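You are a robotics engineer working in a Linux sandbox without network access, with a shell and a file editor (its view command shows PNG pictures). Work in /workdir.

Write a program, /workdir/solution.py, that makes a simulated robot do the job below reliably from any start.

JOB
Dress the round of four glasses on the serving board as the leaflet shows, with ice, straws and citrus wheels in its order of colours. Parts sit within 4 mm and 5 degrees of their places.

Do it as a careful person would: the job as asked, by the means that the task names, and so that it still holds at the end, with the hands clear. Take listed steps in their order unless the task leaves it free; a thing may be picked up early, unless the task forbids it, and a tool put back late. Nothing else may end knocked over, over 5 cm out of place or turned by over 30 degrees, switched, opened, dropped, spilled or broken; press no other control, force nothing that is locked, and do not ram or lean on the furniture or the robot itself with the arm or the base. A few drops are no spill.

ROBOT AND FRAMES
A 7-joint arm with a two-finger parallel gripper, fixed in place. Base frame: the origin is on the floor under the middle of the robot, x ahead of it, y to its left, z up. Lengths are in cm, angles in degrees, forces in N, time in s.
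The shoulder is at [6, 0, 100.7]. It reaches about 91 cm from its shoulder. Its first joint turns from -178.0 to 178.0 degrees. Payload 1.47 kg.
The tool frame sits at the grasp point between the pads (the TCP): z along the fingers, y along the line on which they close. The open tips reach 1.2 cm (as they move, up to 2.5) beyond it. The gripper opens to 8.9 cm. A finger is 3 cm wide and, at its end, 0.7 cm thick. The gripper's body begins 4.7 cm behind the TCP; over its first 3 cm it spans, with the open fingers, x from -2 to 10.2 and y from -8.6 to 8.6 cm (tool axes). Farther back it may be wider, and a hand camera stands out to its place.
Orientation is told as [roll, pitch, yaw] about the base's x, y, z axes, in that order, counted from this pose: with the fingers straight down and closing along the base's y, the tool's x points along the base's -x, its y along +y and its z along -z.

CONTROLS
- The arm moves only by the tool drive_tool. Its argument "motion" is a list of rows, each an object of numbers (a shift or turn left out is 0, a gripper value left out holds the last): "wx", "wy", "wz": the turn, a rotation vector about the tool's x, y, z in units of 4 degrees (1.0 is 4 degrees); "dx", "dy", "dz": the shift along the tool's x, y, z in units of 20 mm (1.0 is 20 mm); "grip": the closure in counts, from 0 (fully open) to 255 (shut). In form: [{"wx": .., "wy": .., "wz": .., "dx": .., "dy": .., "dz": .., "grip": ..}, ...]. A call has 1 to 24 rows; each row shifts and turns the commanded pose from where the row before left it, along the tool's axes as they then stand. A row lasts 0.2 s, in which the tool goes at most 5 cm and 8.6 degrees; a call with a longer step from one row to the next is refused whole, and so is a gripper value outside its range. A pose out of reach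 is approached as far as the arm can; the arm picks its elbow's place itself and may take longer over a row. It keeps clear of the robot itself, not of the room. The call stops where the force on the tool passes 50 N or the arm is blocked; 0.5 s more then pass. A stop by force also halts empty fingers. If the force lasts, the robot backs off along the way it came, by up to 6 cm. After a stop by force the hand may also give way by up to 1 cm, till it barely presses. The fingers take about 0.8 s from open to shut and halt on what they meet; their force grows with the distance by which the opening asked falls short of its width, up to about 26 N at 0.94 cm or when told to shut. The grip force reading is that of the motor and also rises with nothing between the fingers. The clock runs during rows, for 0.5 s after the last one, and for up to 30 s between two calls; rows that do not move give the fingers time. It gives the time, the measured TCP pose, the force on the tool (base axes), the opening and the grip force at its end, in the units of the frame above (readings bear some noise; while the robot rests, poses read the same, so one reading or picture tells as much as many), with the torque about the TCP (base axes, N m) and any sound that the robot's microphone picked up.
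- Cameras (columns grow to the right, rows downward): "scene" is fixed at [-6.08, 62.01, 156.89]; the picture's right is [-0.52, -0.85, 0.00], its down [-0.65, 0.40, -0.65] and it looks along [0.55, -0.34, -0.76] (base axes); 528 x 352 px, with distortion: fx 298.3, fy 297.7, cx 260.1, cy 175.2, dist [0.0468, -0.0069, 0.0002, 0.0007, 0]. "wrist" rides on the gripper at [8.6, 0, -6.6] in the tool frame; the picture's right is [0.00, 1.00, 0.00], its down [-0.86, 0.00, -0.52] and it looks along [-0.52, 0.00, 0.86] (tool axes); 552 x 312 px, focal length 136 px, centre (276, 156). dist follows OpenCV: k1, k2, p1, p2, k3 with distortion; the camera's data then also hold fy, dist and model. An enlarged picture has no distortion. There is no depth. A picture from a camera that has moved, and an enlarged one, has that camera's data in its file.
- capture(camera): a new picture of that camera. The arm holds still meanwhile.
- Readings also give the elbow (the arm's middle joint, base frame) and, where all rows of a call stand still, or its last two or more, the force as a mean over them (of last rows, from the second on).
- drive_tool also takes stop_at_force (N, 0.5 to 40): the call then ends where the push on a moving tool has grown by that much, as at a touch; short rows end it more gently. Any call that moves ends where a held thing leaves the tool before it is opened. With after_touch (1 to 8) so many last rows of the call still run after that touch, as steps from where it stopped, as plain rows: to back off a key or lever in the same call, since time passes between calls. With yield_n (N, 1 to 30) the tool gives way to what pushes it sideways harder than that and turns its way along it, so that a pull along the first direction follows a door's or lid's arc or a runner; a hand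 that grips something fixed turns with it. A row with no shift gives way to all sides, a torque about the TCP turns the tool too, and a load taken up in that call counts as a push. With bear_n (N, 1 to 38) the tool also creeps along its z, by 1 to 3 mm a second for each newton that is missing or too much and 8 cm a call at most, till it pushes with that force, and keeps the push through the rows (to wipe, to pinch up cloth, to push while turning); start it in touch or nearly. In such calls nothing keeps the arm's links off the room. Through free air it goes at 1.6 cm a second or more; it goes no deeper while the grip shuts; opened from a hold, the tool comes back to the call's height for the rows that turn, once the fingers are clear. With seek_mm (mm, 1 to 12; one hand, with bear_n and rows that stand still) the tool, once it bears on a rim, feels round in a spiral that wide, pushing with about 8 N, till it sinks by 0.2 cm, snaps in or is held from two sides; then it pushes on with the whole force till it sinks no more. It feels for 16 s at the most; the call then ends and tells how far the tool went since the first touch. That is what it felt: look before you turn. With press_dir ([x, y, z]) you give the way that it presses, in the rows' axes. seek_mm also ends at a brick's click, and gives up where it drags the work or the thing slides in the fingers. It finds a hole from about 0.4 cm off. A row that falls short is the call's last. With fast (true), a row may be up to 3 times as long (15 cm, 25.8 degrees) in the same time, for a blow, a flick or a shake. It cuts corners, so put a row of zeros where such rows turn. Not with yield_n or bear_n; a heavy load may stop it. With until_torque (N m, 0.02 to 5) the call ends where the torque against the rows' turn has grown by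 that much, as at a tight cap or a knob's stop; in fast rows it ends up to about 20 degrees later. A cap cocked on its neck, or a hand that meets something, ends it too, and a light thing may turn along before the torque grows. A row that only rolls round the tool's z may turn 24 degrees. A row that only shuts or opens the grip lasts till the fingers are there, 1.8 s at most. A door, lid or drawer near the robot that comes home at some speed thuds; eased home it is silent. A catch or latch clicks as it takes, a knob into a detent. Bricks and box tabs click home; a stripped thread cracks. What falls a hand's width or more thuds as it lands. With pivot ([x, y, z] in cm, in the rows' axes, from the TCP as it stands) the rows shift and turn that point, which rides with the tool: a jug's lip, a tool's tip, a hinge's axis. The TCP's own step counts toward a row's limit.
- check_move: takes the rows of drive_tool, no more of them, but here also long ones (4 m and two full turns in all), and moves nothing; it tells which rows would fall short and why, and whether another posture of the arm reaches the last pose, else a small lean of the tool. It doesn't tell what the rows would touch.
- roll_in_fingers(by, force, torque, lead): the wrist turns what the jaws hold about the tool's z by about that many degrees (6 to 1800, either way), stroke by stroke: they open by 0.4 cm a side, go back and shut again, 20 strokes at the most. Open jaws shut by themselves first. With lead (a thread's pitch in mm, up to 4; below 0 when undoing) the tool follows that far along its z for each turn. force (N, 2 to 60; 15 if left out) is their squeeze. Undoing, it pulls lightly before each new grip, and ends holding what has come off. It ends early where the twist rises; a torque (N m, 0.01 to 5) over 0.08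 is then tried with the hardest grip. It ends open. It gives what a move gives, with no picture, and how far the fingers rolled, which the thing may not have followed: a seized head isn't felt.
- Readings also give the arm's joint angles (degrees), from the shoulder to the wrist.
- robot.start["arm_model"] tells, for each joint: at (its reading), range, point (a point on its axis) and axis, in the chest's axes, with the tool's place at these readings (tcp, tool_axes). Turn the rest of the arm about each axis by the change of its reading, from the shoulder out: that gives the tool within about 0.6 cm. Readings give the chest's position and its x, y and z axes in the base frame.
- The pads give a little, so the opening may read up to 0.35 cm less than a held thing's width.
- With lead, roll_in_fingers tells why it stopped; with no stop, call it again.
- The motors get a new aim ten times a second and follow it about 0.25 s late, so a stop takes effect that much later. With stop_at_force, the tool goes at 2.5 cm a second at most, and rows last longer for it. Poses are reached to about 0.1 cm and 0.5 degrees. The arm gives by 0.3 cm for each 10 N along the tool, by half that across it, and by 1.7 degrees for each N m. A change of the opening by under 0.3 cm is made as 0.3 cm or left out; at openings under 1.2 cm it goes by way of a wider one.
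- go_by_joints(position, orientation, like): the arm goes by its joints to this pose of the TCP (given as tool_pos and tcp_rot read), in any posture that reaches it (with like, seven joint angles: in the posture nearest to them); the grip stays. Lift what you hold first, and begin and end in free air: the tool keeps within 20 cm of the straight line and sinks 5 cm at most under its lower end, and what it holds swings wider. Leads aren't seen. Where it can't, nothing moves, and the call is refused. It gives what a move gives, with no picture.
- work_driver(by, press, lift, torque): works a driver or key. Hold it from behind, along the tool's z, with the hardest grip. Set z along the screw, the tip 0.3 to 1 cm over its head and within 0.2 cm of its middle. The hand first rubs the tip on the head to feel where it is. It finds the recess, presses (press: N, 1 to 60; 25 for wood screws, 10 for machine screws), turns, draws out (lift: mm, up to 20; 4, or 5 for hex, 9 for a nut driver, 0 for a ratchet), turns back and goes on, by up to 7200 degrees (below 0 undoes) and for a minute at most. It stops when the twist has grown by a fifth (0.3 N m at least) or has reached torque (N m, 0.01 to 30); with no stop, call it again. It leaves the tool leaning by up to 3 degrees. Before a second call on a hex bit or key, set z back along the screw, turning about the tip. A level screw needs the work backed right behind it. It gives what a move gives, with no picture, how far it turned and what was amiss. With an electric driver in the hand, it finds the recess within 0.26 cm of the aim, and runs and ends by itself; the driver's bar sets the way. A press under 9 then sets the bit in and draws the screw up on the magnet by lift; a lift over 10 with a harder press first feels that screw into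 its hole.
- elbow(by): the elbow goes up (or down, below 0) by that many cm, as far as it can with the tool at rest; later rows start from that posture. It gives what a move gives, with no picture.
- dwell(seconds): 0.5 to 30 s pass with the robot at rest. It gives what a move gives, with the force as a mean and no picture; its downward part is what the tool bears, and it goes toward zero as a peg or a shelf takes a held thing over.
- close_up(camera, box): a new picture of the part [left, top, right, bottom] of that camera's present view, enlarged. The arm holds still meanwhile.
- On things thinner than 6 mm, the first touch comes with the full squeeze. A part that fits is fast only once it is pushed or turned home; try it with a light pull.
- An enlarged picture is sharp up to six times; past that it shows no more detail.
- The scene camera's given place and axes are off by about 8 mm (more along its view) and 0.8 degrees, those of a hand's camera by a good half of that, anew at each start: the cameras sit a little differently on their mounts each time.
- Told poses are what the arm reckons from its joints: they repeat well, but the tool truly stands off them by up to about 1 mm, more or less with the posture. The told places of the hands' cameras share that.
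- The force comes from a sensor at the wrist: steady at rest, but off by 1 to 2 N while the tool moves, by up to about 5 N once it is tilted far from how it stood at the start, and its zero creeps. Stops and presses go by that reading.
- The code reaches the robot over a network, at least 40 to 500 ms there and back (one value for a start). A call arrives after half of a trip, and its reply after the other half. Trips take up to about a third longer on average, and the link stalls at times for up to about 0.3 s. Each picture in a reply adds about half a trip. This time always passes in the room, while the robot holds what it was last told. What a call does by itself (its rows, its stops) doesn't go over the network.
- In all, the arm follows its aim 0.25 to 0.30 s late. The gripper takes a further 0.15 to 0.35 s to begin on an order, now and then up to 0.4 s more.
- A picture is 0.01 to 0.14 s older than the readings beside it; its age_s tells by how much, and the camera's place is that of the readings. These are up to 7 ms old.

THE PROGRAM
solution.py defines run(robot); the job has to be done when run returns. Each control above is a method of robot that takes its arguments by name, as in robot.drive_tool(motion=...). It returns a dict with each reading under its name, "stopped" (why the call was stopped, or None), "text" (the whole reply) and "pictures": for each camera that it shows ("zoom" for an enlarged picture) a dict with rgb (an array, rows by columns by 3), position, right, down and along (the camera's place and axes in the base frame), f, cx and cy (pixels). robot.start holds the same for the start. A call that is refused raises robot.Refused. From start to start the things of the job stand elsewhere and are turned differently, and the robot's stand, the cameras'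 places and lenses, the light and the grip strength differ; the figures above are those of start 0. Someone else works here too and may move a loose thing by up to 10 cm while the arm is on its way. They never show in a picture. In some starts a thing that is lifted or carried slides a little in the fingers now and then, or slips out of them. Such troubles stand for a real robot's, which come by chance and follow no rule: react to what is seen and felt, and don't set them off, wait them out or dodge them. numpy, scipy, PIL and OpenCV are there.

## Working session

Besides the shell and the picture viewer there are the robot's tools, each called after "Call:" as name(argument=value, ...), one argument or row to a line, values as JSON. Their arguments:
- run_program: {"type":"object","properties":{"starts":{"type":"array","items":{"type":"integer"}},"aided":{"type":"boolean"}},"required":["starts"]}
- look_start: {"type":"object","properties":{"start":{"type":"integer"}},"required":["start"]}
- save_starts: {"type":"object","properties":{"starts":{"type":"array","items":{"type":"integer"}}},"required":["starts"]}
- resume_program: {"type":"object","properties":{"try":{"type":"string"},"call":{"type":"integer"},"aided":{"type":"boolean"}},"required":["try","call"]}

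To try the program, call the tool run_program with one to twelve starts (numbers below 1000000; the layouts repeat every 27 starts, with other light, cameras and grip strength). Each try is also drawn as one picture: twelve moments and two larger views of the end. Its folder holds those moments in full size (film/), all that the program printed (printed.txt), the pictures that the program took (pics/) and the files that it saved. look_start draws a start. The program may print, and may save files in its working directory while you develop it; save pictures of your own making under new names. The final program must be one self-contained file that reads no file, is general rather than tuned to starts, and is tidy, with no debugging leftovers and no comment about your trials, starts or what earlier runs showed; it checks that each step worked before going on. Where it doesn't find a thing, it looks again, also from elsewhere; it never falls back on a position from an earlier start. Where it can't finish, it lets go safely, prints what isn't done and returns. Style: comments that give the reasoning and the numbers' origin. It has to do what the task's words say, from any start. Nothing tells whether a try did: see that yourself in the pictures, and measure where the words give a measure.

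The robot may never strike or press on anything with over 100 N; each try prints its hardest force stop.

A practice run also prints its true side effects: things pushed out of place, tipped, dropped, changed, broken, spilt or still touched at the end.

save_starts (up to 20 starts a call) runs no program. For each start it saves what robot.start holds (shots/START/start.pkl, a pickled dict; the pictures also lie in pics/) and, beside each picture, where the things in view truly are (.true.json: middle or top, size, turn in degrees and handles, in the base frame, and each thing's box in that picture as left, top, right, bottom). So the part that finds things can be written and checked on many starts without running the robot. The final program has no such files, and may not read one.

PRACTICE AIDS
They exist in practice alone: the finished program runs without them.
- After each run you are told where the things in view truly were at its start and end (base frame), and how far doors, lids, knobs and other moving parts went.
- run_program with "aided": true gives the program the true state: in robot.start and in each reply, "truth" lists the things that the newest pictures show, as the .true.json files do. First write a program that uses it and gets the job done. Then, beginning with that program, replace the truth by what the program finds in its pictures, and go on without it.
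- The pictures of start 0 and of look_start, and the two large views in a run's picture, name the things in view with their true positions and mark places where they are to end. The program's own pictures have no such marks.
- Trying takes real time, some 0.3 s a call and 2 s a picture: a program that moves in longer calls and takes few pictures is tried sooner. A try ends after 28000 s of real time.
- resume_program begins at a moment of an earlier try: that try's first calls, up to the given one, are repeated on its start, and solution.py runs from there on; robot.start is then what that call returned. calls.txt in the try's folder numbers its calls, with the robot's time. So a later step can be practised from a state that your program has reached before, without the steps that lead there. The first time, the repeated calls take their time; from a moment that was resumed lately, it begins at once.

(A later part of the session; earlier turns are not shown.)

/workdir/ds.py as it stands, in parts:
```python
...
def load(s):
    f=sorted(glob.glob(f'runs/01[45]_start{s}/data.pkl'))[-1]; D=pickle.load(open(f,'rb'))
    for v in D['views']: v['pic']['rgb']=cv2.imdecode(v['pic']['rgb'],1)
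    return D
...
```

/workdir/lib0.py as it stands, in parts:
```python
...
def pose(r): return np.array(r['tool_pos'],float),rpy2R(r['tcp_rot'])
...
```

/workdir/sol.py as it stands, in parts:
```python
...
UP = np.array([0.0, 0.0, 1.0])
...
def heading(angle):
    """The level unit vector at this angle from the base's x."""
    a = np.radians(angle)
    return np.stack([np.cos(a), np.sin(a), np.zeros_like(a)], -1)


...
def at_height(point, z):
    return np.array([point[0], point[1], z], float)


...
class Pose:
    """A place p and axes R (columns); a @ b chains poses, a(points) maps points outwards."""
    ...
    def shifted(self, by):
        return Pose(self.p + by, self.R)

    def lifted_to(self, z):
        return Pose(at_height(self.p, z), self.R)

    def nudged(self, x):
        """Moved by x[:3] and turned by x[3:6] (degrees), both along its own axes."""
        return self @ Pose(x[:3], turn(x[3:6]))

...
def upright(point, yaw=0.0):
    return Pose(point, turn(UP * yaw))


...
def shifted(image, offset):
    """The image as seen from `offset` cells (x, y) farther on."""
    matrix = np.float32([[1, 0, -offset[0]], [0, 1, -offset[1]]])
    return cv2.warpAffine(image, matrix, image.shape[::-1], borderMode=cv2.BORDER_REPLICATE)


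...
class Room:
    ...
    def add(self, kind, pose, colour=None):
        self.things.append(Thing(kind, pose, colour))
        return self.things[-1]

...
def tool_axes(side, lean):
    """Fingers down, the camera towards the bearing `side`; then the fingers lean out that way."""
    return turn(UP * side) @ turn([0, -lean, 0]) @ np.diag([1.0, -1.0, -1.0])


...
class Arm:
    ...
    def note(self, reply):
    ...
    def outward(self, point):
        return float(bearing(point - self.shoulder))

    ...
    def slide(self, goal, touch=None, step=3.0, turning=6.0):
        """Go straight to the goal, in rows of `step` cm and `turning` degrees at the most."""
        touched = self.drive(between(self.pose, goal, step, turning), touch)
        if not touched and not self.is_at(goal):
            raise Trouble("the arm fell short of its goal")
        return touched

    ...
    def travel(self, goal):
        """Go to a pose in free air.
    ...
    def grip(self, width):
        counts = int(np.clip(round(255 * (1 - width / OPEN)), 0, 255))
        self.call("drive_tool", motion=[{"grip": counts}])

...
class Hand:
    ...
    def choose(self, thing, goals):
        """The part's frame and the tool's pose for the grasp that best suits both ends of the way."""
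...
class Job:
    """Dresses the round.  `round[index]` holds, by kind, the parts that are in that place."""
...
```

```bash
cd /workdir && cat > g1.py <<'E'
import pickle,sys,glob,numpy as np
for r in sys.argv[1:]:
    d=pickle.load(open(f'runs/{r}/data.pkl','rb')); L=d['log']
    print('=====',r)
    for i,e in enumerate(L):
        m=e['args'].get('motion')
        if m and len(m)==1 and m[0].get('grip')==241:
            seq=[]
            for f in L[i-1:i+12]:
                if 'grip_width' in f: seq.append('%.2f/%.1f'%(f['grip_width'],f['grasp_force']))
                mm=f['args'].get('motion')
                if f is not e and f['n']>e['n'] and mm and 'grip' in mm[0]: break
            print(e['n'],'z%.0f'%e['tool_pos'][2],'dt %.2f'%(e['clock']-L[i-1]['clock']),' '.join(seq), e.get('sound',''))
E
python g1.py 024_start5 024_start7 024_start8 024_start12 024_start3 024_start6; python - <<'E'
import pickle
d=pickle.load(open('/workdir/runs/024_start5/data.pkl','rb')); L=d['log']
for n in (333,334,359,360): print(L[n-1]['args'] if len(str(L[n-1]['args']))<200 else '', L[n-1]['text'][:900],'\n')
E
```

```text
===== 024_start5
334 z94 dt 2.40 2.59/0.0 0.58/1.8 0.58/1.7 0.58/2.1 0.58/1.3 0.58/1.5 0.58/1.3 0.58/1.6 0.58/1.7 0.58/1.9 1.41/0.0 
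360 z94 dt 2.00 2.59/0.1 0.51/1.6 0.51/1.8 0.51/1.3 0.51/1.7 0.51/1.4 0.51/1.6 0.51/2.3 0.51/1.5 0.51/1.3 1.41/0.1 
386 z94 dt 2.60 2.59/0.1 0.67/3.9 0.67/4.2 0.67/3.5 0.67/3.7 0.67/4.1 0.67/3.0 0.67/3.5 0.67/3.8 0.67/3.6 1.34/0.1 
412 z94 dt 1.50 2.62/0.1 0.67/3.8 0.67/4.3 0.67/4.1 0.67/3.7 0.67/4.1 0.67/3.7 0.67/4.3 0.67/4.6 0.67/4.0 1.44/0.1 
440 z82 dt 1.50 2.43/0.0 0.67/5.0 0.67/4.7 0.67/4.7 0.67/4.7 0.67/4.5 0.67/4.0 0.67/4.9 0.67/4.6 1.44/0.0 
466 z82 dt 1.30 2.43/0.1 0.67/3.7 0.67/3.6 0.67/4.0 0.67/3.9 0.67/4.5 0.67/4.1 0.67/4.6 0.67/3.7 1.44/0.0 
492 z82 dt 1.40 2.37/0.1 0.67/3.8 0.67/3.5 0.67/3.6 0.67/4.2 0.67/3.8 0.67/4.0 0.67/4.0 1.44/0.0 
===== 024_start7
322 z94 dt 1.50 2.60/0.0 0.68/6.4 0.68/6.6 0.68/5.7 0.68/6.0 0.68/5.8 0.68/6.6 0.68/6.5 0.68/6.4 0.68/5.8 0.68/5.9 
351 z95 dt 1.20 2.60/0.1 0.68/4.4 0.65/4.8 0.65/5.1 0.65/5.4 0.65/4.8 0.65/4.5 0.65/5.1 1.39/0.0 
371 z95 dt 1.50 2.60/0.1 0.68/5.0 0.68/4.8 0.68/5.1 0.68/5.0 0.68/5.7 0.68/5.0 0.68/5.1 0.68/5.2 1.39/0.1 
392 z95 dt 1.20 2.60/0.1 0.68/5.3 0.68/5.0 0.68/4.4 0.68/5.2 0.68/5.0 0.68/4.9 0.68/4.8 0.68/5.0 1.39/0.0 
417 z94 dt 1.30 2.60/0.0 0.68/5.2 0.68/5.0 0.68/4.6 0.68/5.3 0.68/4.8 0.68/4.5 0.68/5.1 0.68/5.0 0.68/5.3 1.39/0.1 
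443 z94 dt 1.20 2.60/0.1 0.68/4.5 0.68/4.9 0.68/4.4 0.68/5.4 0.68/5.1 0.68/4.9 0.68/4.9 0.68/5.3 0.68/4.9 1.45/0.0 
469 z94 dt 1.50 2.64/0.0 0.68/4.8 0.68/4.5 0.68/4.4 0.68/5.2 0.68/5.1 0.68/4.5 0.68/4.5 0.68/4.6 0.68/4.6 1.45/0.1 
496 z82 dt 1.20 2.45/0.1 0.68/5.2 0.68/5.8 0.68/5.2 0.68/5.6 0.68/5.4 0.68/5.3 0.68/6.1 0.68/5.3 1.45/0.0 
522 z82 dt 1.30 2.45/0.2 0.56/23.4 0.56/23.3 0.56/23.0 0.56/22.4 0.56/23.1 0.56/23.0 0.56/22.3 0.56/22.6 1.48/0.0 
548 z82 dt 1.30 2.40/0.0 0.68/6.3 0.68/6.5 0.68/7.2 0.68/7.1 0.68/7.3 0.68/7.3 0.68/6.9 1.56/0.0 
588 z92 dt 1.20 2.45/0.0 0.59/2.9 0.56/2.9 0.56/2.4 0.56/2.5 0.56/2.5 0.59/2.4 0.59/2.0 1.48/0.0 
===== 024_start8
334 z94 dt 1.90 2.59/0.1 0.60/1.3 0.60/1.0 0.60/1.4 0.60/1.7 0.60/1.4 0.60/1.4 0.60/1.4 0.60/1.3 0.55/2.0 1.40/0.1 
360 z94 dt 2.30 2.59/0.0 0.53/1.4 0.53/1.8 0.53/1.0 0.53/1.1 0.53/1.0 0.53/1.2 0.53/2.1 0.53/1.2 0.53/1.0 1.40/0.1 
382 z95 dt 2.20 2.59/0.1 0.48/1.3 0.48/1.4 0.48/1.5 0.48/1.0 0.48/1.4 0.48/1.3 0.48/1.1 0.48/0.0 1.27/0.1 
418 z95 dt 2.30 2.59/0.1 0.48/1.1 0.48/1.0 0.48/1.4 0.48/1.4 0.48/1.0 0.48/0.1 1.27/0.0 
525 z94 dt 1.30 2.59/0.1 0.68/5.0 0.68/5.0 0.68/5.0 0.68/5.3 0.68/5.0 0.68/4.4 0.68/4.7 0.68/5.2 0.68/4.9 1.40/0.1 
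551 z94 dt 1.40 2.59/0.0 0.65/4.3 0.65/4.2 0.65/4.3 0.65/3.9 0.65/4.6 0.65/4.6 0.65/4.5 0.65/4.2 0.65/4.0 1.40/0.1 
578 z82 dt 1.20 2.40/0.0 0.68/4.6 0.68/5.2 0.68/5.2 0.68/4.8 0.68/4.5 0.68/4.7 0.68/4.8 1.48/0.0 
604 z82 dt 1.10 2.35/0.1 0.68/3.0 0.68/3.0 0.68/3.3 0.68/2.9 0.68/3.3 0.68/3.2 0.68/3.2 1.48/0.0 
629 z82 dt 1.40 2.35/0.1 0.65/18.1 0.65/18.7 0.65/18.3 0.65/17.9 0.65/18.2 0.65/18.0 0.65/18.2 1.48/0.0 
===== 024_start12
306 z94 dt 1.40 2.60/0.0 0.68/6.6 0.68/6.2 0.68/6.3 0.68/6.3 0.68/6.2 0.68/5.9 0.68/6.3 0.68/6.2 0.68/6.0 1.39/0.0 
332 z94 dt 1.60 2.60/0.1 0.65/5.2 0.65/5.2 0.65/5.1 0.65/4.8 0.65/4.9 0.65/4.6 0.65/5.4 0.65/5.3 0.65/4.9 1.39/0.0 
358 z94 dt 1.40 2.60/0.2 0.68/4.8 0.68/4.8 0.68/6.1 0.68/5.0 0.68/5.8 0.68/5.1 0.68/5.5 0.68/5.6 0.68/5.5 1.39/0.1 
384 z94 dt 1.40 2.60/0.0 0.65/4.6 0.65/4.4 0.65/4.3 0.65/4.2 0.65/4.7 0.65/5.3 0.65/4.6 0.65/4.9 0.65/5.2 1.39/0.1 
411 z82 dt 1.40 2.40/0.1 0.68/5.8 0.68/6.2 0.68/6.5 0.68/6.2 0.68/5.8 0.68/6.2 0.68/6.3 0.68/6.4 1.45/0.1 
437 z82 dt 1.50 2.45/0.0 0.68/4.7 0.68/4.3 0.68/3.9 0.68/4.1 0.68/4.3 0.68/4.5 0.68/4.8 0.68/4.4 1.45/0.0 
463 z82 dt 1.40 2.36/0.0 0.68/3.5 0.68/3.7 0.68/3.6 0.68/4.2 0.68/3.6 0.68/4.0 0.68/3.8 1.48/0.0 
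503 z95 dt 1.70 2.57/0.0 0.44/22.4 0.41/22.5 0.41/22.1 0.41/22.6 0.41/22.2 0.41/22.2 0.41/23.1 0.41/22.6 0.41/22.2 
592 z96 dt 5.80 2.60/0.1 1.00/14.1 0.95/13.8 0.95/13.4 0.95/13.5 0.95/13.7 0.95/13.0 0.95/14.0 0.95/13.6 0.95/13.6 0.95/13.7 
===== 024_start3
572 z94 dt 1.70 2.60/0.0 0.68/6.4 0.68/6.3 0.68/6.0 0.40/0.0 1.20/0.1 
651 z94 dt 1.50 2.60/0.0 0.68/5.6 0.68/6.2 0.68/5.8 0.68/6.2 0.68/6.2 0.68/6.4 0.68/5.8 0.68/6.1 0.68/6.1 1.40/0.0 
673 z96 dt 1.40 2.60/0.2 0.64/4.9 0.64/5.0 0.64/5.2 0.64/5.1 0.64/5.0 0.64/5.5 0.64/5.1 1.40/0.0 
697 z94 dt 1.70 2.60/0.1 0.68/5.9 0.68/4.8 0.68/5.4 0.68/5.4 0.68/5.1 0.68/5.5 0.68/5.5 0.68/5.3 0.68/5.5 1.40/0.0 
723 z94 dt 1.50 2.60/0.0 0.68/5.6 0.68/5.1 0.68/5.4 0.68/5.2 0.68/5.2 0.68/5.5 0.68/5.3 0.68/5.5 0.68/4.7 0.68/5.0 
757 z82 dt 1.40 2.40/0.0 0.68/5.9 0.68/6.1 0.68/5.7 0.68/5.8 0.68/5.6 0.68/5.7 0.68/5.8 0.68/6.0 1.44/0.0 
783 z82 dt 1.90 2.44/0.0 0.68/3.9 0.68/3.8 0.68/4.3 0.68/4.4 0.68/4.1 0.68/4.2 0.68/4.1 0.68/3.8 1.48/0.0 
809 z82 dt 1.40 2.36/0.1 0.56/22.5 0.52/22.8 0.52/23.1 0.52/22.2 0.52/22.1 0.52/22.0 0.52/22.6 1.48/0.0 
850 z95 dt 1.40 2.60/0.0 0.64/5.9 0.64/5.7 0.64/5.9 0.64/6.2 0.64/5.9 0.64/5.7 0.64/5.8 1.40/0.1 
===== 024_start6
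425 z94 dt 1.30 2.58/0.1 0.68/6.2 0.68/6.4 0.68/5.7 0.68/6.4 0.68/5.5 0.68/6.0 0.68/5.6 0.68/6.4 0.68/6.0 1.39/0.1 
451 z94 dt 1.30 2.58/0.0 0.68/5.1 0.68/5.5 0.68/4.9 0.68/5.5 0.68/5.6 0.68/5.4 0.68/5.0 0.68/5.3 0.68/5.3 0.68/5.5 
540 z94 dt 1.50 2.58/0.1 0.68/4.6 0.68/4.9 0.68/5.2 0.68/5.3 0.68/5.1 0.68/4.5 0.68/5.0 0.68/4.7 0.68/4.8 1.39/0.0 
567 z94 dt 1.50 2.58/0.1 0.65/3.8 0.65/4.8 0.65/4.8 0.65/4.6 0.65/4.5 0.65/5.1 0.65/4.2 0.65/4.0 0.65/3.9 1.39/0.1 
594 z82 dt 1.50 2.41/0.1 0.68/5.7 0.68/5.8 0.68/5.9 0.68/5.9 0.68/6.2 0.68/5.6 0.68/6.0 0.68/6.0 1.43/0.0 
621 z82 dt 1.30 2.45/0.0 0.51/23.0 0.48/22.6 0.48/22.6 0.48/22.4 0.48/22.6 0.48/22.7 0.48/22.4 0.48/22.3 1.50/0.0 
648 z82 dt 1.50 2.41/0.1 0.68/6.9 0.68/6.7 0.68/6.7 0.68/7.0 0.68/6.5 0.68/6.9 0.68/7.2 1.56/0.0 
 clock: 517.8
tool_pos: [53.04, -44.87, 93.8]
tcp_rot: [-0.3, 14.5, 135.0]
contact_force: [0.0, 0.1, -0.5]
ft_torque: [-0.04, -0.01, 0.03]
grip_width: 2.59
grasp_force: 0.0
joint angles: [-44.0, 25.9, 0.4, 91.6, -0.3, 48.0, 1.4]
elbow: [18.6, -12.2, 124.81]
joints allow a turn about the tool's z of: [200.0, -200.0]
chest position: [-0.0, 0.01, 100.68]
chest axes: [[1.0, 0.0, 0.0], [0.0, 1.0, 0.0], [0.0, 0.0, 1.0]] 

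{'motion': [{'grip': 241}]} clock: 520.2
tool_pos: [53.04, -44.87, 93.79]
tcp_rot: [0.1, 14.7, 135.1]
contact_force: [-0.3, 0.1, -0.5]
mean force: [-0.22, 0.21, -0.41]
ft_torque: [-0.05, -0.05, 0.02]
grip_width: 0.58
grasp_force: 1.8
joint angles: [-43.7, 25.8, 0.2, 91.9, -0.8, 47.7, 1.8]
elbow: [18.71, -12.1, 124.81]
joints allow a turn about the tool's z of: [200.0, -200.0]
chest position: [-0.0, 0.01, 100.68]
chest axes: [[1.0, 0.0, 0.0], [0.0, 1.0, 0.0], [0.0, 0.0, 1.0]] 

 clock: 565.7
tool_pos: [41.34, -43.35, 94.06]
tcp_rot: [0.0, 14.6, 135.4]
contact_force: [0.1, 0.0, -0.5]
ft_torque: [-0.04, 0.0, 0.02]
grip_width: 2.59
grasp_force: 0.1
joint angles: [-54.5, 8.9, 3.3, 115.3, 1.7, 41.4, -7.8]
elbow: [11.89, -7.69, 128.81]
joints allow a turn about the tool's z of: [190.0, -170.0]
chest position: [-0.0, 0.01, 100.68]
chest axes: [[1.0, 0.0, 0.0], [0.0, 1.0, 0.0], [0.0, 0.0, 1.0]] 

{'motion': [{'grip': 241}]} clock: 567.7
tool_pos: [41.33, -43.35, 94.05]
tcp_rot: [-0.5, 14.4, 135.2]
contact_force: [-0.2, 0.2, -0.7]
mean force: [-0.12, 0.11, -0.48]
ft_torque: [-0.07, -0.05, 0.02]
grip_width: 0.51
grasp_force: 1.6
joint angles: [-54.7, 9.0, 3.4, 115.0, 2.4, 41.8, -8.3]
elbow: [11.87, -7.81, 128.78]
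joints allow a turn about the tool's z of: [190.0, -170.0]
chest position: [-0.0, 0.01, 100.68]
chest axes: [[1.0, 0.0, 0.0], [0.0, 1.0, 0.0], [0.0, 0.0, 1.0]] 
```

```bash
cd /workdir && ls runs/019_start1 runs/022_start1; for r in 019_start1 020_start1 021_start4 022_start1; do echo == $r; head -c 1500 runs/$r/printed.txt; done; tail -50 runs/022_start1/solution.py
```

```text
runs/019_start1:
calls.txt
film.png
printed.txt
solution.py

runs/022_start1:
calls.txt
film.png
printed.txt
solution.py
== 019_start1
237 0.72/0 0.67/2 0.72/3 0.67/3 0.67/3 0.67/3 0.67/3 0.67/3
238 0.67/4 0.67/3 0.67/4 0.67/3 0.67/3 0.67/4 0.67/3 0.67/3
239 0.67/4 0.67/4 0.67/3 0.67/4 0.67/3 0.67/3 0.67/4 0.67/4
240 0.56/23 0.61/0 0.61/4 0.61/0 0.61/4 0.61/0 0.61/5 0.61/0
241 0.61/4 0.61/5 0.61/5 0.61/6 0.61/6 0.61/6 0.61/6 0.61/6
== 020_start1
237 None 120200302013020120101013020201
237 215 010120202020030202010030202020
238 None 130240231240230240202402020241
238 215 302013030230202413024020231301
239 None 4454455545445545[0.51/22]0000000200000
239 215 001000002000000200002000000002
241 None 655455545555444455545544554545
241 215 454445554544545455454455544555
== 021_start4
straw green 242 [('4', 12), ('5', 85), ('6', 12), ('7', 1)]
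straw orange 245 [('[0 0.53/25]', 1), ('[1 0.49/26]', 1), ('[10 0.49/27]', 1), ('[100 0.49/26]', 1), ('[101 0.49/26]', 1), ('[102 0.49/26]', 1), ('[103 0.49/26]', 1), ('[104 0.49/26]', 1), ('[105 0.49/26]', 1)]
straw blue 247 [('10', 4), ('11', 95), ('12', 11)]
straw yellow 250 [('[0 0.49/26]', 1), ('[1 0.49/26]', 1), ('[10 0.49/26]', 1), ('[100 0.49/26]', 1), ('[101 0.49/26]', 1), ('[102 0.49/26]', 1), ('[103 0.49/26]', 1), ('[104 0.49/26]', 1), ('[105 0.49/26]', 1)]
wheel green 242 [('4', 17), ('5', 31), ('7', 1), ('[1 0.53/23]', 1)]
wheel orange 245 [('[0 0.53/24]', 1), ('[1 0.49/27]', 1), ('[10 0.49/27]', 1), ('[11 0.49/27]', 1), ('[12 0.49/26]', 1), ('[13 0.49/26]', 1), ('[14 0.49/27]', 1), ('[15 0.49/26]', 1), ('[16 0.49/26]', 1)]
wheel yellow 247 [('10', 44), ('11', 5), ('[1 0.49/24]', 1)]
== 022_start1
s 67/0 67/0 67/2>48/23 56/0 | 48/4 56/0 51/0 48/4 | 48/3 51/0 51/0 61/0
s 67/2>56/12 72/0 61/0 67/0 | 61/4 51/26 48/26 56/0 | 48/26 51/3 51/3 61/0
s 67/1 67/2>51/23 51/0 61/0 | 51/0 51/4 51/4 45/26 | 56/0 48/0 56/0 48/4
s 67/2>48/22 51/0 56/0 72/0 | 48/2 48/4 56/0 48/3 | 51/0 45/26 45/0 45/0
w 67/3>61/23 64/2 67/0 64/2>61/12 | 56/26 61/4 56/26 56/27 | 61/5 56/27 61/3 56/27
w 72/1 72/0 72/0 67/2>61/11 | 56/25 56/4 56/3 61/3 | 56/5 56/4 51/27 56/3
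w 72/0 67/3>64/14 67/3>56/23 61/1 | 51/27 51/4 51/4 56/0 | 51/5 51/4 51/3 51/3

    def run(self):
        self.finder.find_board()
        self.colours["straw"], self.colours["wheel"] = self.finder.read(self.finder.survey())
        undone = set()
        for kind, index in self.wanted():
            if ("glass", index) in undone or not self.serve(kind, index):
                undone.add((kind, index))
        for attempt in range(4):
            off = [part for part in self.review() if part not in undone]
            if not off:
                break
            undone.update(part for part in off if attempt == 3 or not self.serve(*part))
        for kind, index in self.wanted():
            if (kind, index) in undone:
                print(f"Not done: the {kind} of place {index + 1}.")
        if not undone:
            print("The round is dressed.")
        self.arm.look(self.board.p + 10 * UP, 12, self.board.p + 45 * UP)


def run(robot):
    try:
        Job(robot).run()
    except Trouble as trouble:
        print(f"The round is not dressed: {trouble}.")

def run(robot):
    job=Job(robot); f,arm,hand=job.finder,job.arm,job.hand
    f.find_board(); f.survey()
    rng=np.random.default_rng(0)
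    def g(*c):
        r=robot.drive_tool(motion=[{"grip":k} for k in c]); return r
    def s(r): return '%d/%.0f'%(round(100*r['grip_width']),r['grasp_force'])
    for kind,colour in [("straw",a) for a in ("green","orange","blue","yellow")]+[("wheel",a) for a in ("green","orange","yellow")]:
        t=f.locate(kind,colour)
        t.pose,tool=hand.choose(t,[(0,t.pose)])
        arm.grip(2.6); arm.travel(tool.shifted(UP*6))
        out=[]
        for mode in 'TTTTPPPPDDDD':
            g(255); g(60); g(180)
            arm.slide(tool.nudged([0,rng.uniform(-.05,.05),0,0,0,0]))
            if mode=='T':
                r=g(237); o=s(r)
                if r['grasp_force']>1.5: r=g(246); o+='>'+s(r)
            elif mode=='P': g(222); r=g(241); o=s(r)
            else: r=g(241); o=s(r)
            out.append(o)
            g(180); arm.slide(tool.shifted(UP*5))
        print(kind[0],' '.join(out[:4]),'|',' '.join(out[4:8]),'|',' '.join(out[8:]))
```

```bash
cd /workdir && cat > g2.py <<'E'
import pickle,sys,glob,numpy as np
for r in sys.argv[1:]:
    d=pickle.load(open(f'runs/{r}/data.pkl','rb')); L=d['log']
    print('=====',r, [k for k in L[5].keys()])
    dts={}
    for i,e in enumerate(L):
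        m=e['args'].get('motion')
        if m and len(m)==1 and 'grip' in m[0]:
            p=L[i-1]; j=i-1
            while 'grip_width' not in p: j-=1;p=L[j]
            dts.setdefault((round(p['grip_width']),m[0]['grip']),[]).append(round(e['clock']-L[i-1]['clock'],1))
            if m[0]['grip']==241: print(e['n'],'%.2f/%.1f'%(e['grip_width'],e['grasp_force']),'dt %.1f'%(e['clock']-L[i-1]['clock']),'dp',np.round(np.subtract(e['tool_pos'],p['tool_pos']),2),'drot',np.round(np.subtract(e['tcp_rot'],p['tcp_rot']),1),'F',e['contact_force'],'T',np.round(np.subtract(e['ft_torque'],p['ft_torque']),2))
    print(dts)
E
python g2.py 024_start5 024_start8 024_start12 | cut -c1-900; grep -n "straw" runs/024_start5/log.txt | grep "fit straw" | head -20 | cut -c1-170;
```

```text
===== 024_start5 ['n', 'name', 'args', 'stopped', 'text', 'clock', 'tool_pos', 'tcp_rot', 'contact_force', 'ft_torque', 'grip_width', 'grasp_force', 'joint angles', 'elbow', 'chest position', 'chest axes']
128:[328 p93 509s]    fit straw measure [93, 94] sup 0.94 0.90 mv 0.01 -0.10 0.05 rot 0.6 -0.1 0.0 err -0.10 -0.18 -0.18 tilt 0.4/0
130:[331 p94 514s]    fit straw pick [95] sup 0.98 mv -0.13 -0.05 0.00 rot 0.1 -0.0 0.0 err -0.22 -0.21 -0.17 tilt 0.4/0
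133:[339 p95 528s]    fit straw regard [96] sup 0.53 mv -0.00 0.01 -0.00 rot -0.3 -0.2 -0.0 err -0.11 -0.11 -0.13 tilt 0.4/0
137:[350 p98 552s]    fit straw straw_is_right [98, 99] sup 0.63 0.55 mv -0.02 0.14 -0.07 rot -0.2 0.2 0.0 err 0.06 -0.06 -0.15 tilt 0.2/0
140:[354 p100 557s]    fit straw measure [100, 101] sup 1.00 0.98 mv -0.09 -0.02 0.11 rot 0.3 -0.4 0.0 err -0.13 -0.19 0.04 tilt 0.4/0
142:[357 p101 561s]    fit straw pick [102] sup 1.00 mv 0.11 -0.04 -0.00 rot 0.3 -0.0 -0.0 err -0.04 -0.17 0.04 tilt 0.5/0
145:[365 p102 575s]    fit straw regard [103] sup 0.53 mv -0.00 -0.00 -0.00 rot 0.1 0.4 -0.0 err -0.03 -0.10 0.06 tilt 0.3/0
149:[376 p105 596s]    fit straw straw_is_right [105, 106] sup 0.54 0.52 mv 0.03 0.19 -0.18 rot 0.0 0.5 0.0 err 0.09 0.08 -0.26 tilt 0.5/0
153:[380 p107 601s]    fit straw measure [107, 108] sup 0.94 0.96 mv -0.00 -0.10 0.18 rot 0.1 -0.1 0.0 err -0.08 -0.14 -0.14 tilt 0.4/0
155:[383 p108 605s]    fit straw pick [109] sup 1.00 mv -0.06 -0.05 0.00 rot 0.1 -0.0 0.0 err -0.12 -0.17 -0.13 tilt 0.4/0
158:[391 p109 619s]    fit straw regard [110] sup 1.00 mv -0.00 -0.06 -0.00 rot -0.1 0.1 0.0 err -0.15 -0.08 -0.14 tilt 0.1/0
162:[402 p112 639s]    fit straw straw_is_right [112, 113] sup 0.94 0.94 mv 0.09 0.07 -0.16 rot -0.2 0.2 -0.0 err 0.11 -0.09 -0.24 tilt 0.3/0
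165:[406 p114 643s]    fit straw measure [114, 115] sup 0.98 1.00 mv -0.07 -0.10 0.11 rot 0.1 0.1 0.0 err -0.07 -0.12 0.00 tilt 0.4/0
167:[409 p115 647s]    fit straw pick [116] sup 1.00 mv -0.01 -0.06 0.00 rot 0.1 -0.0 0.0 err -0.09 -0.16 0.01 tilt 0.4/0
171:[417 p116 660s]    fit straw regard [117] sup 1.00 mv 0.00 -0.06 0.00 rot -0.2 0.1 -0.0 err -0.15 -0.08 0.01 tilt 0.1/0
175:[428 p119 682s]    fit straw straw_is_right [119, 120] sup 0.98 0.96 mv 0.11 -0.12 -0.00 rot 0.4 0.1 90.0 err 0.11 -0.09 -0.08 tilt 0.3/0
215:[510 p142 812s]    fit straw straw_is_right [142, 143] sup 0.53 0.55 mv -0.02 0.10 -0.07 rot -0.2 -0.0 0.0 err 0.05 -0.12 -0.15 tilt 0.2/0
220:[514 p144 819s]    fit straw straw_is_right [144, 145] sup 0.55 0.53 mv 0.00 0.18 -0.17 rot 0.2 -0.0 0.0 err 0.19 0.07 -0.25 tilt 0.2/0
225:[518 p146 824s]    fit straw straw_is_right [146, 147] sup 0.94 0.92 mv 0.08 0.06 -0.12 rot -0.1 0.2 0.0 err 0.04 -0.03 -0.20 tilt 0.2/0
228:[522 p148 828s]    fit straw straw_is_right [148, 149] sup 0.92 0.88 mv 0.07 -0.03 -0.11 rot -0.0 0.4 90.0 err 0.04 -0.17 -0.19 tilt 0.4/0Traceback (most recent call last):
  File "/workdir/g2.py", line 11, in <module>
    dts.setdefault((round(p['grip_width']),m[0]['grip']),[]).append(round(e['clock']-L[i-1]['clock'],1))
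                                                                                     ~~~~~~^^^^^^^^^
KeyError: 'clock'
```

```bash
cd /workdir && sed -i "s/L\[i-1\]\['clock'\]/p['clock']/g" g2.py && python g2.py 024_start5 024_start8 024_start12 024_start7 | cut -c1-700
```

```text
===== 024_start5 ['n', 'name', 'args', 'stopped', 'text', 'clock', 'tool_pos', 'tcp_rot', 'contact_force', 'ft_torque', 'grip_width', 'grasp_force', 'joint angles', 'elbow', 'chest position', 'chest axes']
334 0.58/1.8 dt 2.4 dp [ 0.    0.   -0.01] drot [0.4 0.2 0.1] F [-0.3, 0.1, -0.5] T [-0.01 -0.04 -0.01]
360 0.51/1.6 dt 2.0 dp [-0.01  0.   -0.01] drot [-0.5 -0.2 -0.2] F [-0.2, 0.2, -0.7] T [-0.03 -0.05  0.  ]
386 0.67/3.9 dt 2.6 dp [ 0.    0.01 -0.01] drot [0. 0. 0.] F [0.1, 0.3, -0.5] T [-0.01 -0.01 -0.01]
412 0.67/3.8 dt 1.5 dp [0.01 0.02 0.01] drot [0.5 0.2 0.1] F [0.0, 0.2, -0.6] T [ 0.01  0.03 -0.01]
440 0.67/5.0 dt 1.5 dp [-0.03  0.02 -0.04] drot [0. 0. 0.] F [-0.5, 0.2, -0.5] T [-0.01 -0.07  0.04]
466 0.67/3.7 dt 1.3 dp [ 0.1  -0.04  0.03] drot [-0.1  0.1  0. ] F [-0.1, 0.2, -0.6] T [-0.03 -0.01  0.  ]
492 0.67/3.8 dt 1.4 dp [0.   0.   0.02] drot [0. 0. 0.] F [-0.2, -0.1, -0.4] T [-0.03  0.02 -0.01]
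{(9, 25): [1.7], (8, 255): [2.1, 2.1, 2.1, 2.1], (5, 54): [1.3, 1.5, 1.3, 1.5], (7, 25): [1.7, 1.7, 1.7], (7, 117): [1.8], (5, 255): [2.1, 2.1, 2.1, 2.1, 1.5], (0, 232): [1.8], (1, 117): [2.0], (3, 134): [1.3, 1.4, 1.4, 1.4], (4, 255): [2.0, 2.2, 2.5], (0, 255): [1.4], (0, 117): [1.9, 2.1], (4, 117): [1.8], (0, 180): [2.8], (3, 241): [2.4, 2.0, 2.6, 1.5], (1, 215): [1.4, 1.3, 1.4, 1.3], (1, 180): [1.9, 2.6, 1.7], (1, 186): [2.5, 1.7, 1.7], (2, 241): [1.5, 1.3, 1.4], (1, 212): [1.3, 1.4, 1.1]}
===== 024_start8 ['n', 'name', 'args', 'stopped', 'text', '3.00 times; it has an f, cx and cy of its own']
334 0.60/1.3 dt 1.9 dp [ 0.   -0.01  0.02] drot [0. 0. 0.] F [0.1, 0.3, -0.4] T [0.02 0.03 0.  ]
360 0.53/1.4 dt 2.3 dp [ 0.06 -0.01  0.1 ] drot [0. 0. 0.] F [0.2, 0.7, -0.2] T [-0.05  0.03 -0.01]
382 0.48/1.3 dt 2.2 dp [ 0.   -0.01 -0.03] drot [0. 0. 0.] F [0.0, 0.4, -0.2] T [-0.02  0.03  0.  ]
418 0.48/1.1 dt 2.3 dp [-0.01 -0.01 -0.01] drot [0. 0. 0.] F [-0.1, 0.3, -0.4] T [0.02 0.01 0.01]
525 0.68/5.0 dt 1.3 dp [0.   0.01 0.01] drot [0.  0.1 0. ] F [-0.1, 0.3, -0.5] T [0.   0.01 0.  ]
551 0.65/4.3 dt 1.4 dp [0.   0.   0.01] drot [0. 0. 0.] F [0.0, 0.4, -0.3] T [0.01 0.02 0.  ]
578 0.68/4.6 dt 1.2 dp [ 0.    0.   -0.01] drot [ 0.   0.  -0.5] F [-0.3, 0.3, -0.5] T [ 0.   -0.02  0.01]
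604 0.68/3.0 dt 1.1 dp [ 0.    0.01 -0.02] drot [0. 0. 0.] F [0.1, 0.1, -0.4] T [0.01 0.01 0.  ]
629 0.65/18.1 dt 1.4 dp [ 0.   -0.01  0.02] drot [ 0.   0.  -0.1] F [0.0, 0.0, -0.5] T [ 0.   -0.05 -0.01]
{(9, 25): [1.5], (8, 255): [1.9, 2.1, 2.1, 1.9], (5, 54): [1.4, 1.4, 1.2, 1.4], (7, 25): [1.5, 2.2, 1.4], (7, 117): [1.4], (5, 255): [1.8, 1.7, 1.7, 2.0], (3, 134): [1.2, 1.2, 1.2, 1.3], (4, 255): [1.7, 1.9, 1.9, 1.6], (0, 117): [1.8, 1.8, 2.0], (0, 255): [1.0], (0, 180): [2.4], (3, 241): [1.9, 2.3, 2.2, 2.3, 1.3, 1.4], (1, 215): [1.2, 1.2, 1.2, 1.0], (1, 180): [1.5, 1.6, 2.2], (0, 218): [1.0, 1.4], (1, 196): [1.7, 1.5], (2, 180): [1.4], (3, 158): [2.1], (3, 180): [1.6, 2.4], (2, 172): [1.4], (1, 186): [2.2, 1.6, 1.4], (2, 241): [1.2, 1.1, 1.4], (1, 212): [1.2, 1.2, 1.2]}
===== 024_start12 ['n', 'name', 'args', 'stopped', 'text', '3.00 times; it has an f, cx and cy of its own']
306 0.68/6.6 dt 1.4 dp [ 0.    0.01 -0.02] drot [ 0.  -0.1  0. ] F [0.1, -0.3, 0.1] T [0.02 0.02 0.  ]
332 0.65/5.2 dt 1.6 dp [0.   0.   0.02] drot [0. 0. 0.] F [0.2, -0.4, 0.6] T [-0.05  0.03 -0.01]
358 0.68/4.8 dt 1.4 dp [0.01 0.02 0.01] drot [0.  0.  0.1] F [0.1, -0.6, 0.1] T [ 0.   -0.07  0.01]
384 0.65/4.6 dt 1.4 dp [0.01 0.   0.02] drot [0. 0. 0.] F [-0.1, -0.6, 0.6] T [0.01 0.02 0.  ]
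411 0.68/5.8 dt 1.4 dp [ 0.01 -0.01  0.02] drot [0. 0. 0.] F [-0.1, -0.5, 0.3] T [0.01 0.   0.  ]
437 0.68/4.7 dt 1.5 dp [ 0.05 -0.04  0.02] drot [ 0.4 -0.4 -0.1] F [-0.2, -0.1, 0.4] T [-0.04  0.    0.  ]
463 0.68/3.5 dt 1.4 dp [-0.01  0.01  0.01] drot [-0.4 -0.3  0. ] F [0.2, -0.3, 0.3] T [0.04 0.02 0.  ]
503 0.44/22.4 dt 1.7 dp [-0.02  0.02 -0.01] drot [0. 0. 0.] F [0.4, -0.3, 0.0] T [0.01 0.02 0.01]
592 1.00/14.1 dt 5.8 dp [ 0.01 -0.05  0.17] drot [0.1 0.1 0.1] F [-0.9, -0.5, 3.5] T [ 0.03 -0.01  0.02]
{(9, 25): [2.0], (8, 255): [2.1, 2.2, 2.1, 2.2], (5, 54): [1.5, 1.6, 1.6, 1.6], (7, 25): [3.0, 2.7, 2.8], (7, 117): [2.1], (5, 255): [2.1, 2.1, 1.9, 2.0], (3, 134): [1.6, 1.4, 1.4, 1.5], (4, 117): [2.1], (4, 255): [2.7, 2.4, 2.4], (0, 117): [2.1, 2.4], (0, 255): [1.6], (0, 180): [3.0], (3, 241): [1.4, 1.6, 1.4, 1.4, 1.7, 5.8], (1, 215): [1.4, 1.5, 1.4, 1.4, 1.2], (1, 180): [1.7, 2.0, 3.0, 2.9, 2.1], (1, 186): [2.7, 2.0, 1.9], (2, 241): [1.4, 1.5, 1.4], (1, 212): [1.4, 1.4, 1.4], (0, 215): [1.4], (1, 192): [2.0], (2, 169): [1.9], (3, 146): [1.9]}
===== 024_start7 ['n', 'name', 'args', 'stopped', 'text', '3.00 times; it has an f, cx and cy of its own']
322 0.68/6.4 dt 1.5 dp [0.   0.   0.04] drot [0.1 0.2 0.2] F [0.3, 0.3, -0.2] T [0. 0. 0.]
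351 0.68/4.4 dt 1.2 dp [-0.01  0.01  0.02] drot [0. 0. 0.] F [0.2, 0.2, -0.3] T [0.02 0.   0.  ]
371 0.68/5.0 dt 1.5 dp [ 0.01  0.   -0.07] drot [0. 0. 0.] F [0.5, 0.0, -0.2] T [ 0.05 -0.02  0.  ]
392 0.68/5.3 dt 1.2 dp [0.   0.01 0.01] drot [-0.1  0.  -0.2] F [-0.3, 0.2, -0.4] T [-0.01 -0.01  0.  ]
417 0.68/5.2 dt 1.3 dp [0.02 0.   0.11] drot [0. 0. 0.] F [0.3, 0.5, -0.6] T [0.03 0.02 0.  ]
443 0.68/4.5 dt 1.2 dp [ 0.   -0.01  0.03] drot [0. 0. 0.] F [0.4, 1.0, -1.2] T [-0.01 -0.01 -0.01]
469 0.68/4.8 dt 1.5 dp [ 0.01  0.   -0.01] drot [0. 0. 0.] F [0.0, 0.6, -0.5] T [ 0.02 -0.02  0.01]
496 0.68/5.2 dt 1.2 dp [ 0.   -0.02 -0.01] drot [0. 0. 0.] F [0.9, 1.1, -0.9] T [0.01 0.01 0.  ]
522 0.56/23.4 dt 1.3 dp [0.   0.   0.02] drot [0. 0. 0.] F [0.2, 0.7, -0.8] T [-0.01 -0.01  0.  ]
548 0.68/6.3 dt 1.3 dp [-0.01  0.   -0.02] drot [0.  0.  0.1] F [0.5, 0.7, -1.0] T [ 0.01 -0.01  0.01]
588 0.59/2.9 dt 1.2 dp [ 0.    0.   -0.01] drot [0. 0. 0.] F [-0.2, -0.4, -0.6] T [-0.02 -0.01  0.  ]
{(9, 25): [1.7], (8, 255): [2.0, 2.2, 2.0, 2.1], (5, 54): [1.3, 1.6, 1.3, 1.2], (7, 25): [2.5, 1.6, 1.6], (7, 117): [2.0], (5, 255): [1.9, 2.0, 2.1, 2.9], (3, 134): [1.4, 1.3, 1.2, 1.3], (4, 255): [2.1, 2.4, 1.9, 2.1], (0, 117): [2.0, 1.9, 2.8], (0, 255): [1.3], (0, 180): [2.4], (3, 241): [1.5, 1.2, 1.5, 1.2, 1.3, 1.2, 1.5], (1, 215): [1.3, 1.3, 1.3, 1.2, 1.2, 1.3, 1.2], (1, 180): [1.7, 1.7, 1.7, 1.7, 2.7, 2.2], (1, 186): [1.8, 2.3, 1.6], (2, 241): [1.2, 1.3, 1.3, 1.2], (1, 212): [1.3, 1.3, 1.1, 1.3], (2, 186): [1.6]}
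```

```bash
cd /workdir && cat build.py && python - <<'E'
import pickle
d=pickle.load(open('/workdir/runs/024_start5/data.pkl','rb'))
for t in d['start']['truth']: print({k:v for k,v in t.items()})
E
```

```text
import glob,sys
src=''.join(open(f).read() for f in sorted(glob.glob('src/*.py')))
open('sol.py','w').write(src)
if 'dev' in sys.argv: open('solution.py','w').write(src+open('dev.py').read())
if 'final' in sys.argv: open('solution.py','w').write(src)
{'name': 'serving board', 'centre': [50.0, -12.5, 75.1], 'size': [35.0, 9.1, 2.2], 'yaw': -90.0, 'tilt': 0, 'foot_top_z': [74.0, 76.2]}
{'name': 'collins glass', 'centre': [59.8, -4.5, 80.7], 'size': [5.5, 5.5, 13.5], 'yaw': 102.0, 'tilt': 0, 'foot_top_z': [74.0, 87.5]}
{'name': 'long ice block', 'centre': [27.2, -22.8, 78.4], 'size': [2.8, 2.8, 8.8], 'yaw': -149.0, 'tilt': 0, 'foot_top_z': [74.0, 82.8]}
{'name': 'cocktail straw', 'centre': [53.6, -45.1, 84.3], 'size': [0.7, 0.7, 19.0], 'yaw': 82.0, 'tilt': 0, 'foot_top_z': [74.8, 93.8]}
{'name': 'lime wheel', 'centre': [58.5, -38.7, 78.4], 'size': [4.8, 0.7, 4.7], 'yaw': -98.0, 'tilt': 0, 'foot_top_z': [76.1, 80.8]}
{'name': 'collins glass', 'centre': [33.0, 25.0, 81.3], 'size': [5.5, 5.5, 13.5], 'yaw': -44.0, 'tilt': 0, 'foot_top_z': [74.6, 88.1]}
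{'name': 'long ice block', 'centre': [42.1, -20.0, 78.4], 'size': [2.8, 2.8, 8.8], 'yaw': 163.0, 'tilt': 0, 'foot_top_z': [74.0, 82.8]}
{'name': 'cocktail straw', 'centre': [41.7, -43.5, 84.3], 'size': [0.7, 0.7, 19.0], 'yaw': 82.0, 'tilt': 0, 'foot_top_z': [74.8, 93.8]}
{'name': 'orange wheel', 'centre': [44.6, -36.8, 78.4], 'size': [4.8, 0.7, 4.7], 'yaw': -98.0, 'tilt': 0, 'foot_top_z': [76.1, 80.8]}
{'name': 'collins glass', 'centre': [42.4, 25.9, 81.3], 'size': [5.5, 5.5, 13.5], 'yaw': -53.0, 'tilt': 0, 'foot_top_z': [74.6, 88.1]}
{'name': 'long ice block', 'centre': [51.3, 11.5, 79.0], 'size': [2.8, 2.8, 8.8], 'yaw': 20.0, 'tilt': 0, 'foot_top_z': [74.6, 83.4]}
{'name': 'cocktail straw', 'centre': [59.5, -45.9, 84.3], 'size': [0.7, 0.7, 19.0], 'yaw': 82.0, 'tilt': 0, 'foot_top_z': [74.8, 93.8]}
{'name': 'collins glass', 'centre': [26.9, 14.6, 81.1], 'size': [5.5, 5.5, 13.5], 'yaw': 42.0, 'tilt': 11, 'foot_top_z': [73.7, 88.5]}
{'name': 'long ice block', 'centre': [41.6, -1.2, 78.4], 'size': [2.8, 2.8, 8.8], 'yaw': 6.0, 'tilt': 0, 'foot_top_z': [74.0, 82.8]}
{'name': 'cocktail straw', 'centre': [47.6, -44.3, 84.3], 'size': [0.7, 0.7, 19.0], 'yaw': 82.0, 'tilt': 0, 'foot_top_z': [74.8, 93.8]}
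{'name': 'lemon wheel', 'centre': [51.5, -37.8, 78.4], 'size': [4.8, 0.7, 4.7], 'yaw': -98.0, 'tilt': 0, 'foot_top_z': [76.1, 80.8]}
```

```bash
cd /workdir && python build.py && cat > x1.py <<'E'

def run(robot):
    job=Job(robot); f,arm,hand,room=job.finder,job.arm,job.hand,job.room
    T=robot.start['truth']
    straws=[room.add('straw',upright(np.add(t['centre'],UP*9.5)),'blue') for t in T if 'cocktail straw' in t['name']]
    out=arm.outward(straws[0].pose.p)
    arm.slide(arm.pose.lifted_to(112))
    arm.travel(Pose(at_height(arm.shoulder+42*heading(out),112),tool_axes(out,0)))
    room.headroom=16
    rng=np.random.default_rng(int(abs(T[1]['centre'][0]*100)))
    def g(c,**k): return robot.drive_tool(motion=[dict(grip=c,**k)])
    modes=rng.permutation([[241],[237],[232,241],[229,238]].__len__())
    M=[[241],[237],[232,241],[229,238]]
    for t,m in zip(straws,modes):
        t.pose,tool=hand.choose(t,[(0,t.pose)])
        arm.grip(2.6); arm.travel(tool.shifted(UP*6)); 
        res=[]
        for k in range(12):
            arm.slide(tool.nudged([rng.uniform(-.4,.4),rng.uniform(-.15,.15),0,0,0,0]))
            c0=robot.dwell(seconds=.5)['clock'] if 0 else 0
            for c in M[m]: r=g(c)
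            res.append('%d/%.0f'%(round(100*r['grip_width']),r['grasp_force']))
            arm.note(g(180))
            if r['grip_width']<.6 or r['grasp_force']>10: break
        arm.slide(tool.shifted(UP*6))
        print(M[m],' '.join(res))
E
cat sol.py x1.py > solution.py
```

```text
(no output)
```

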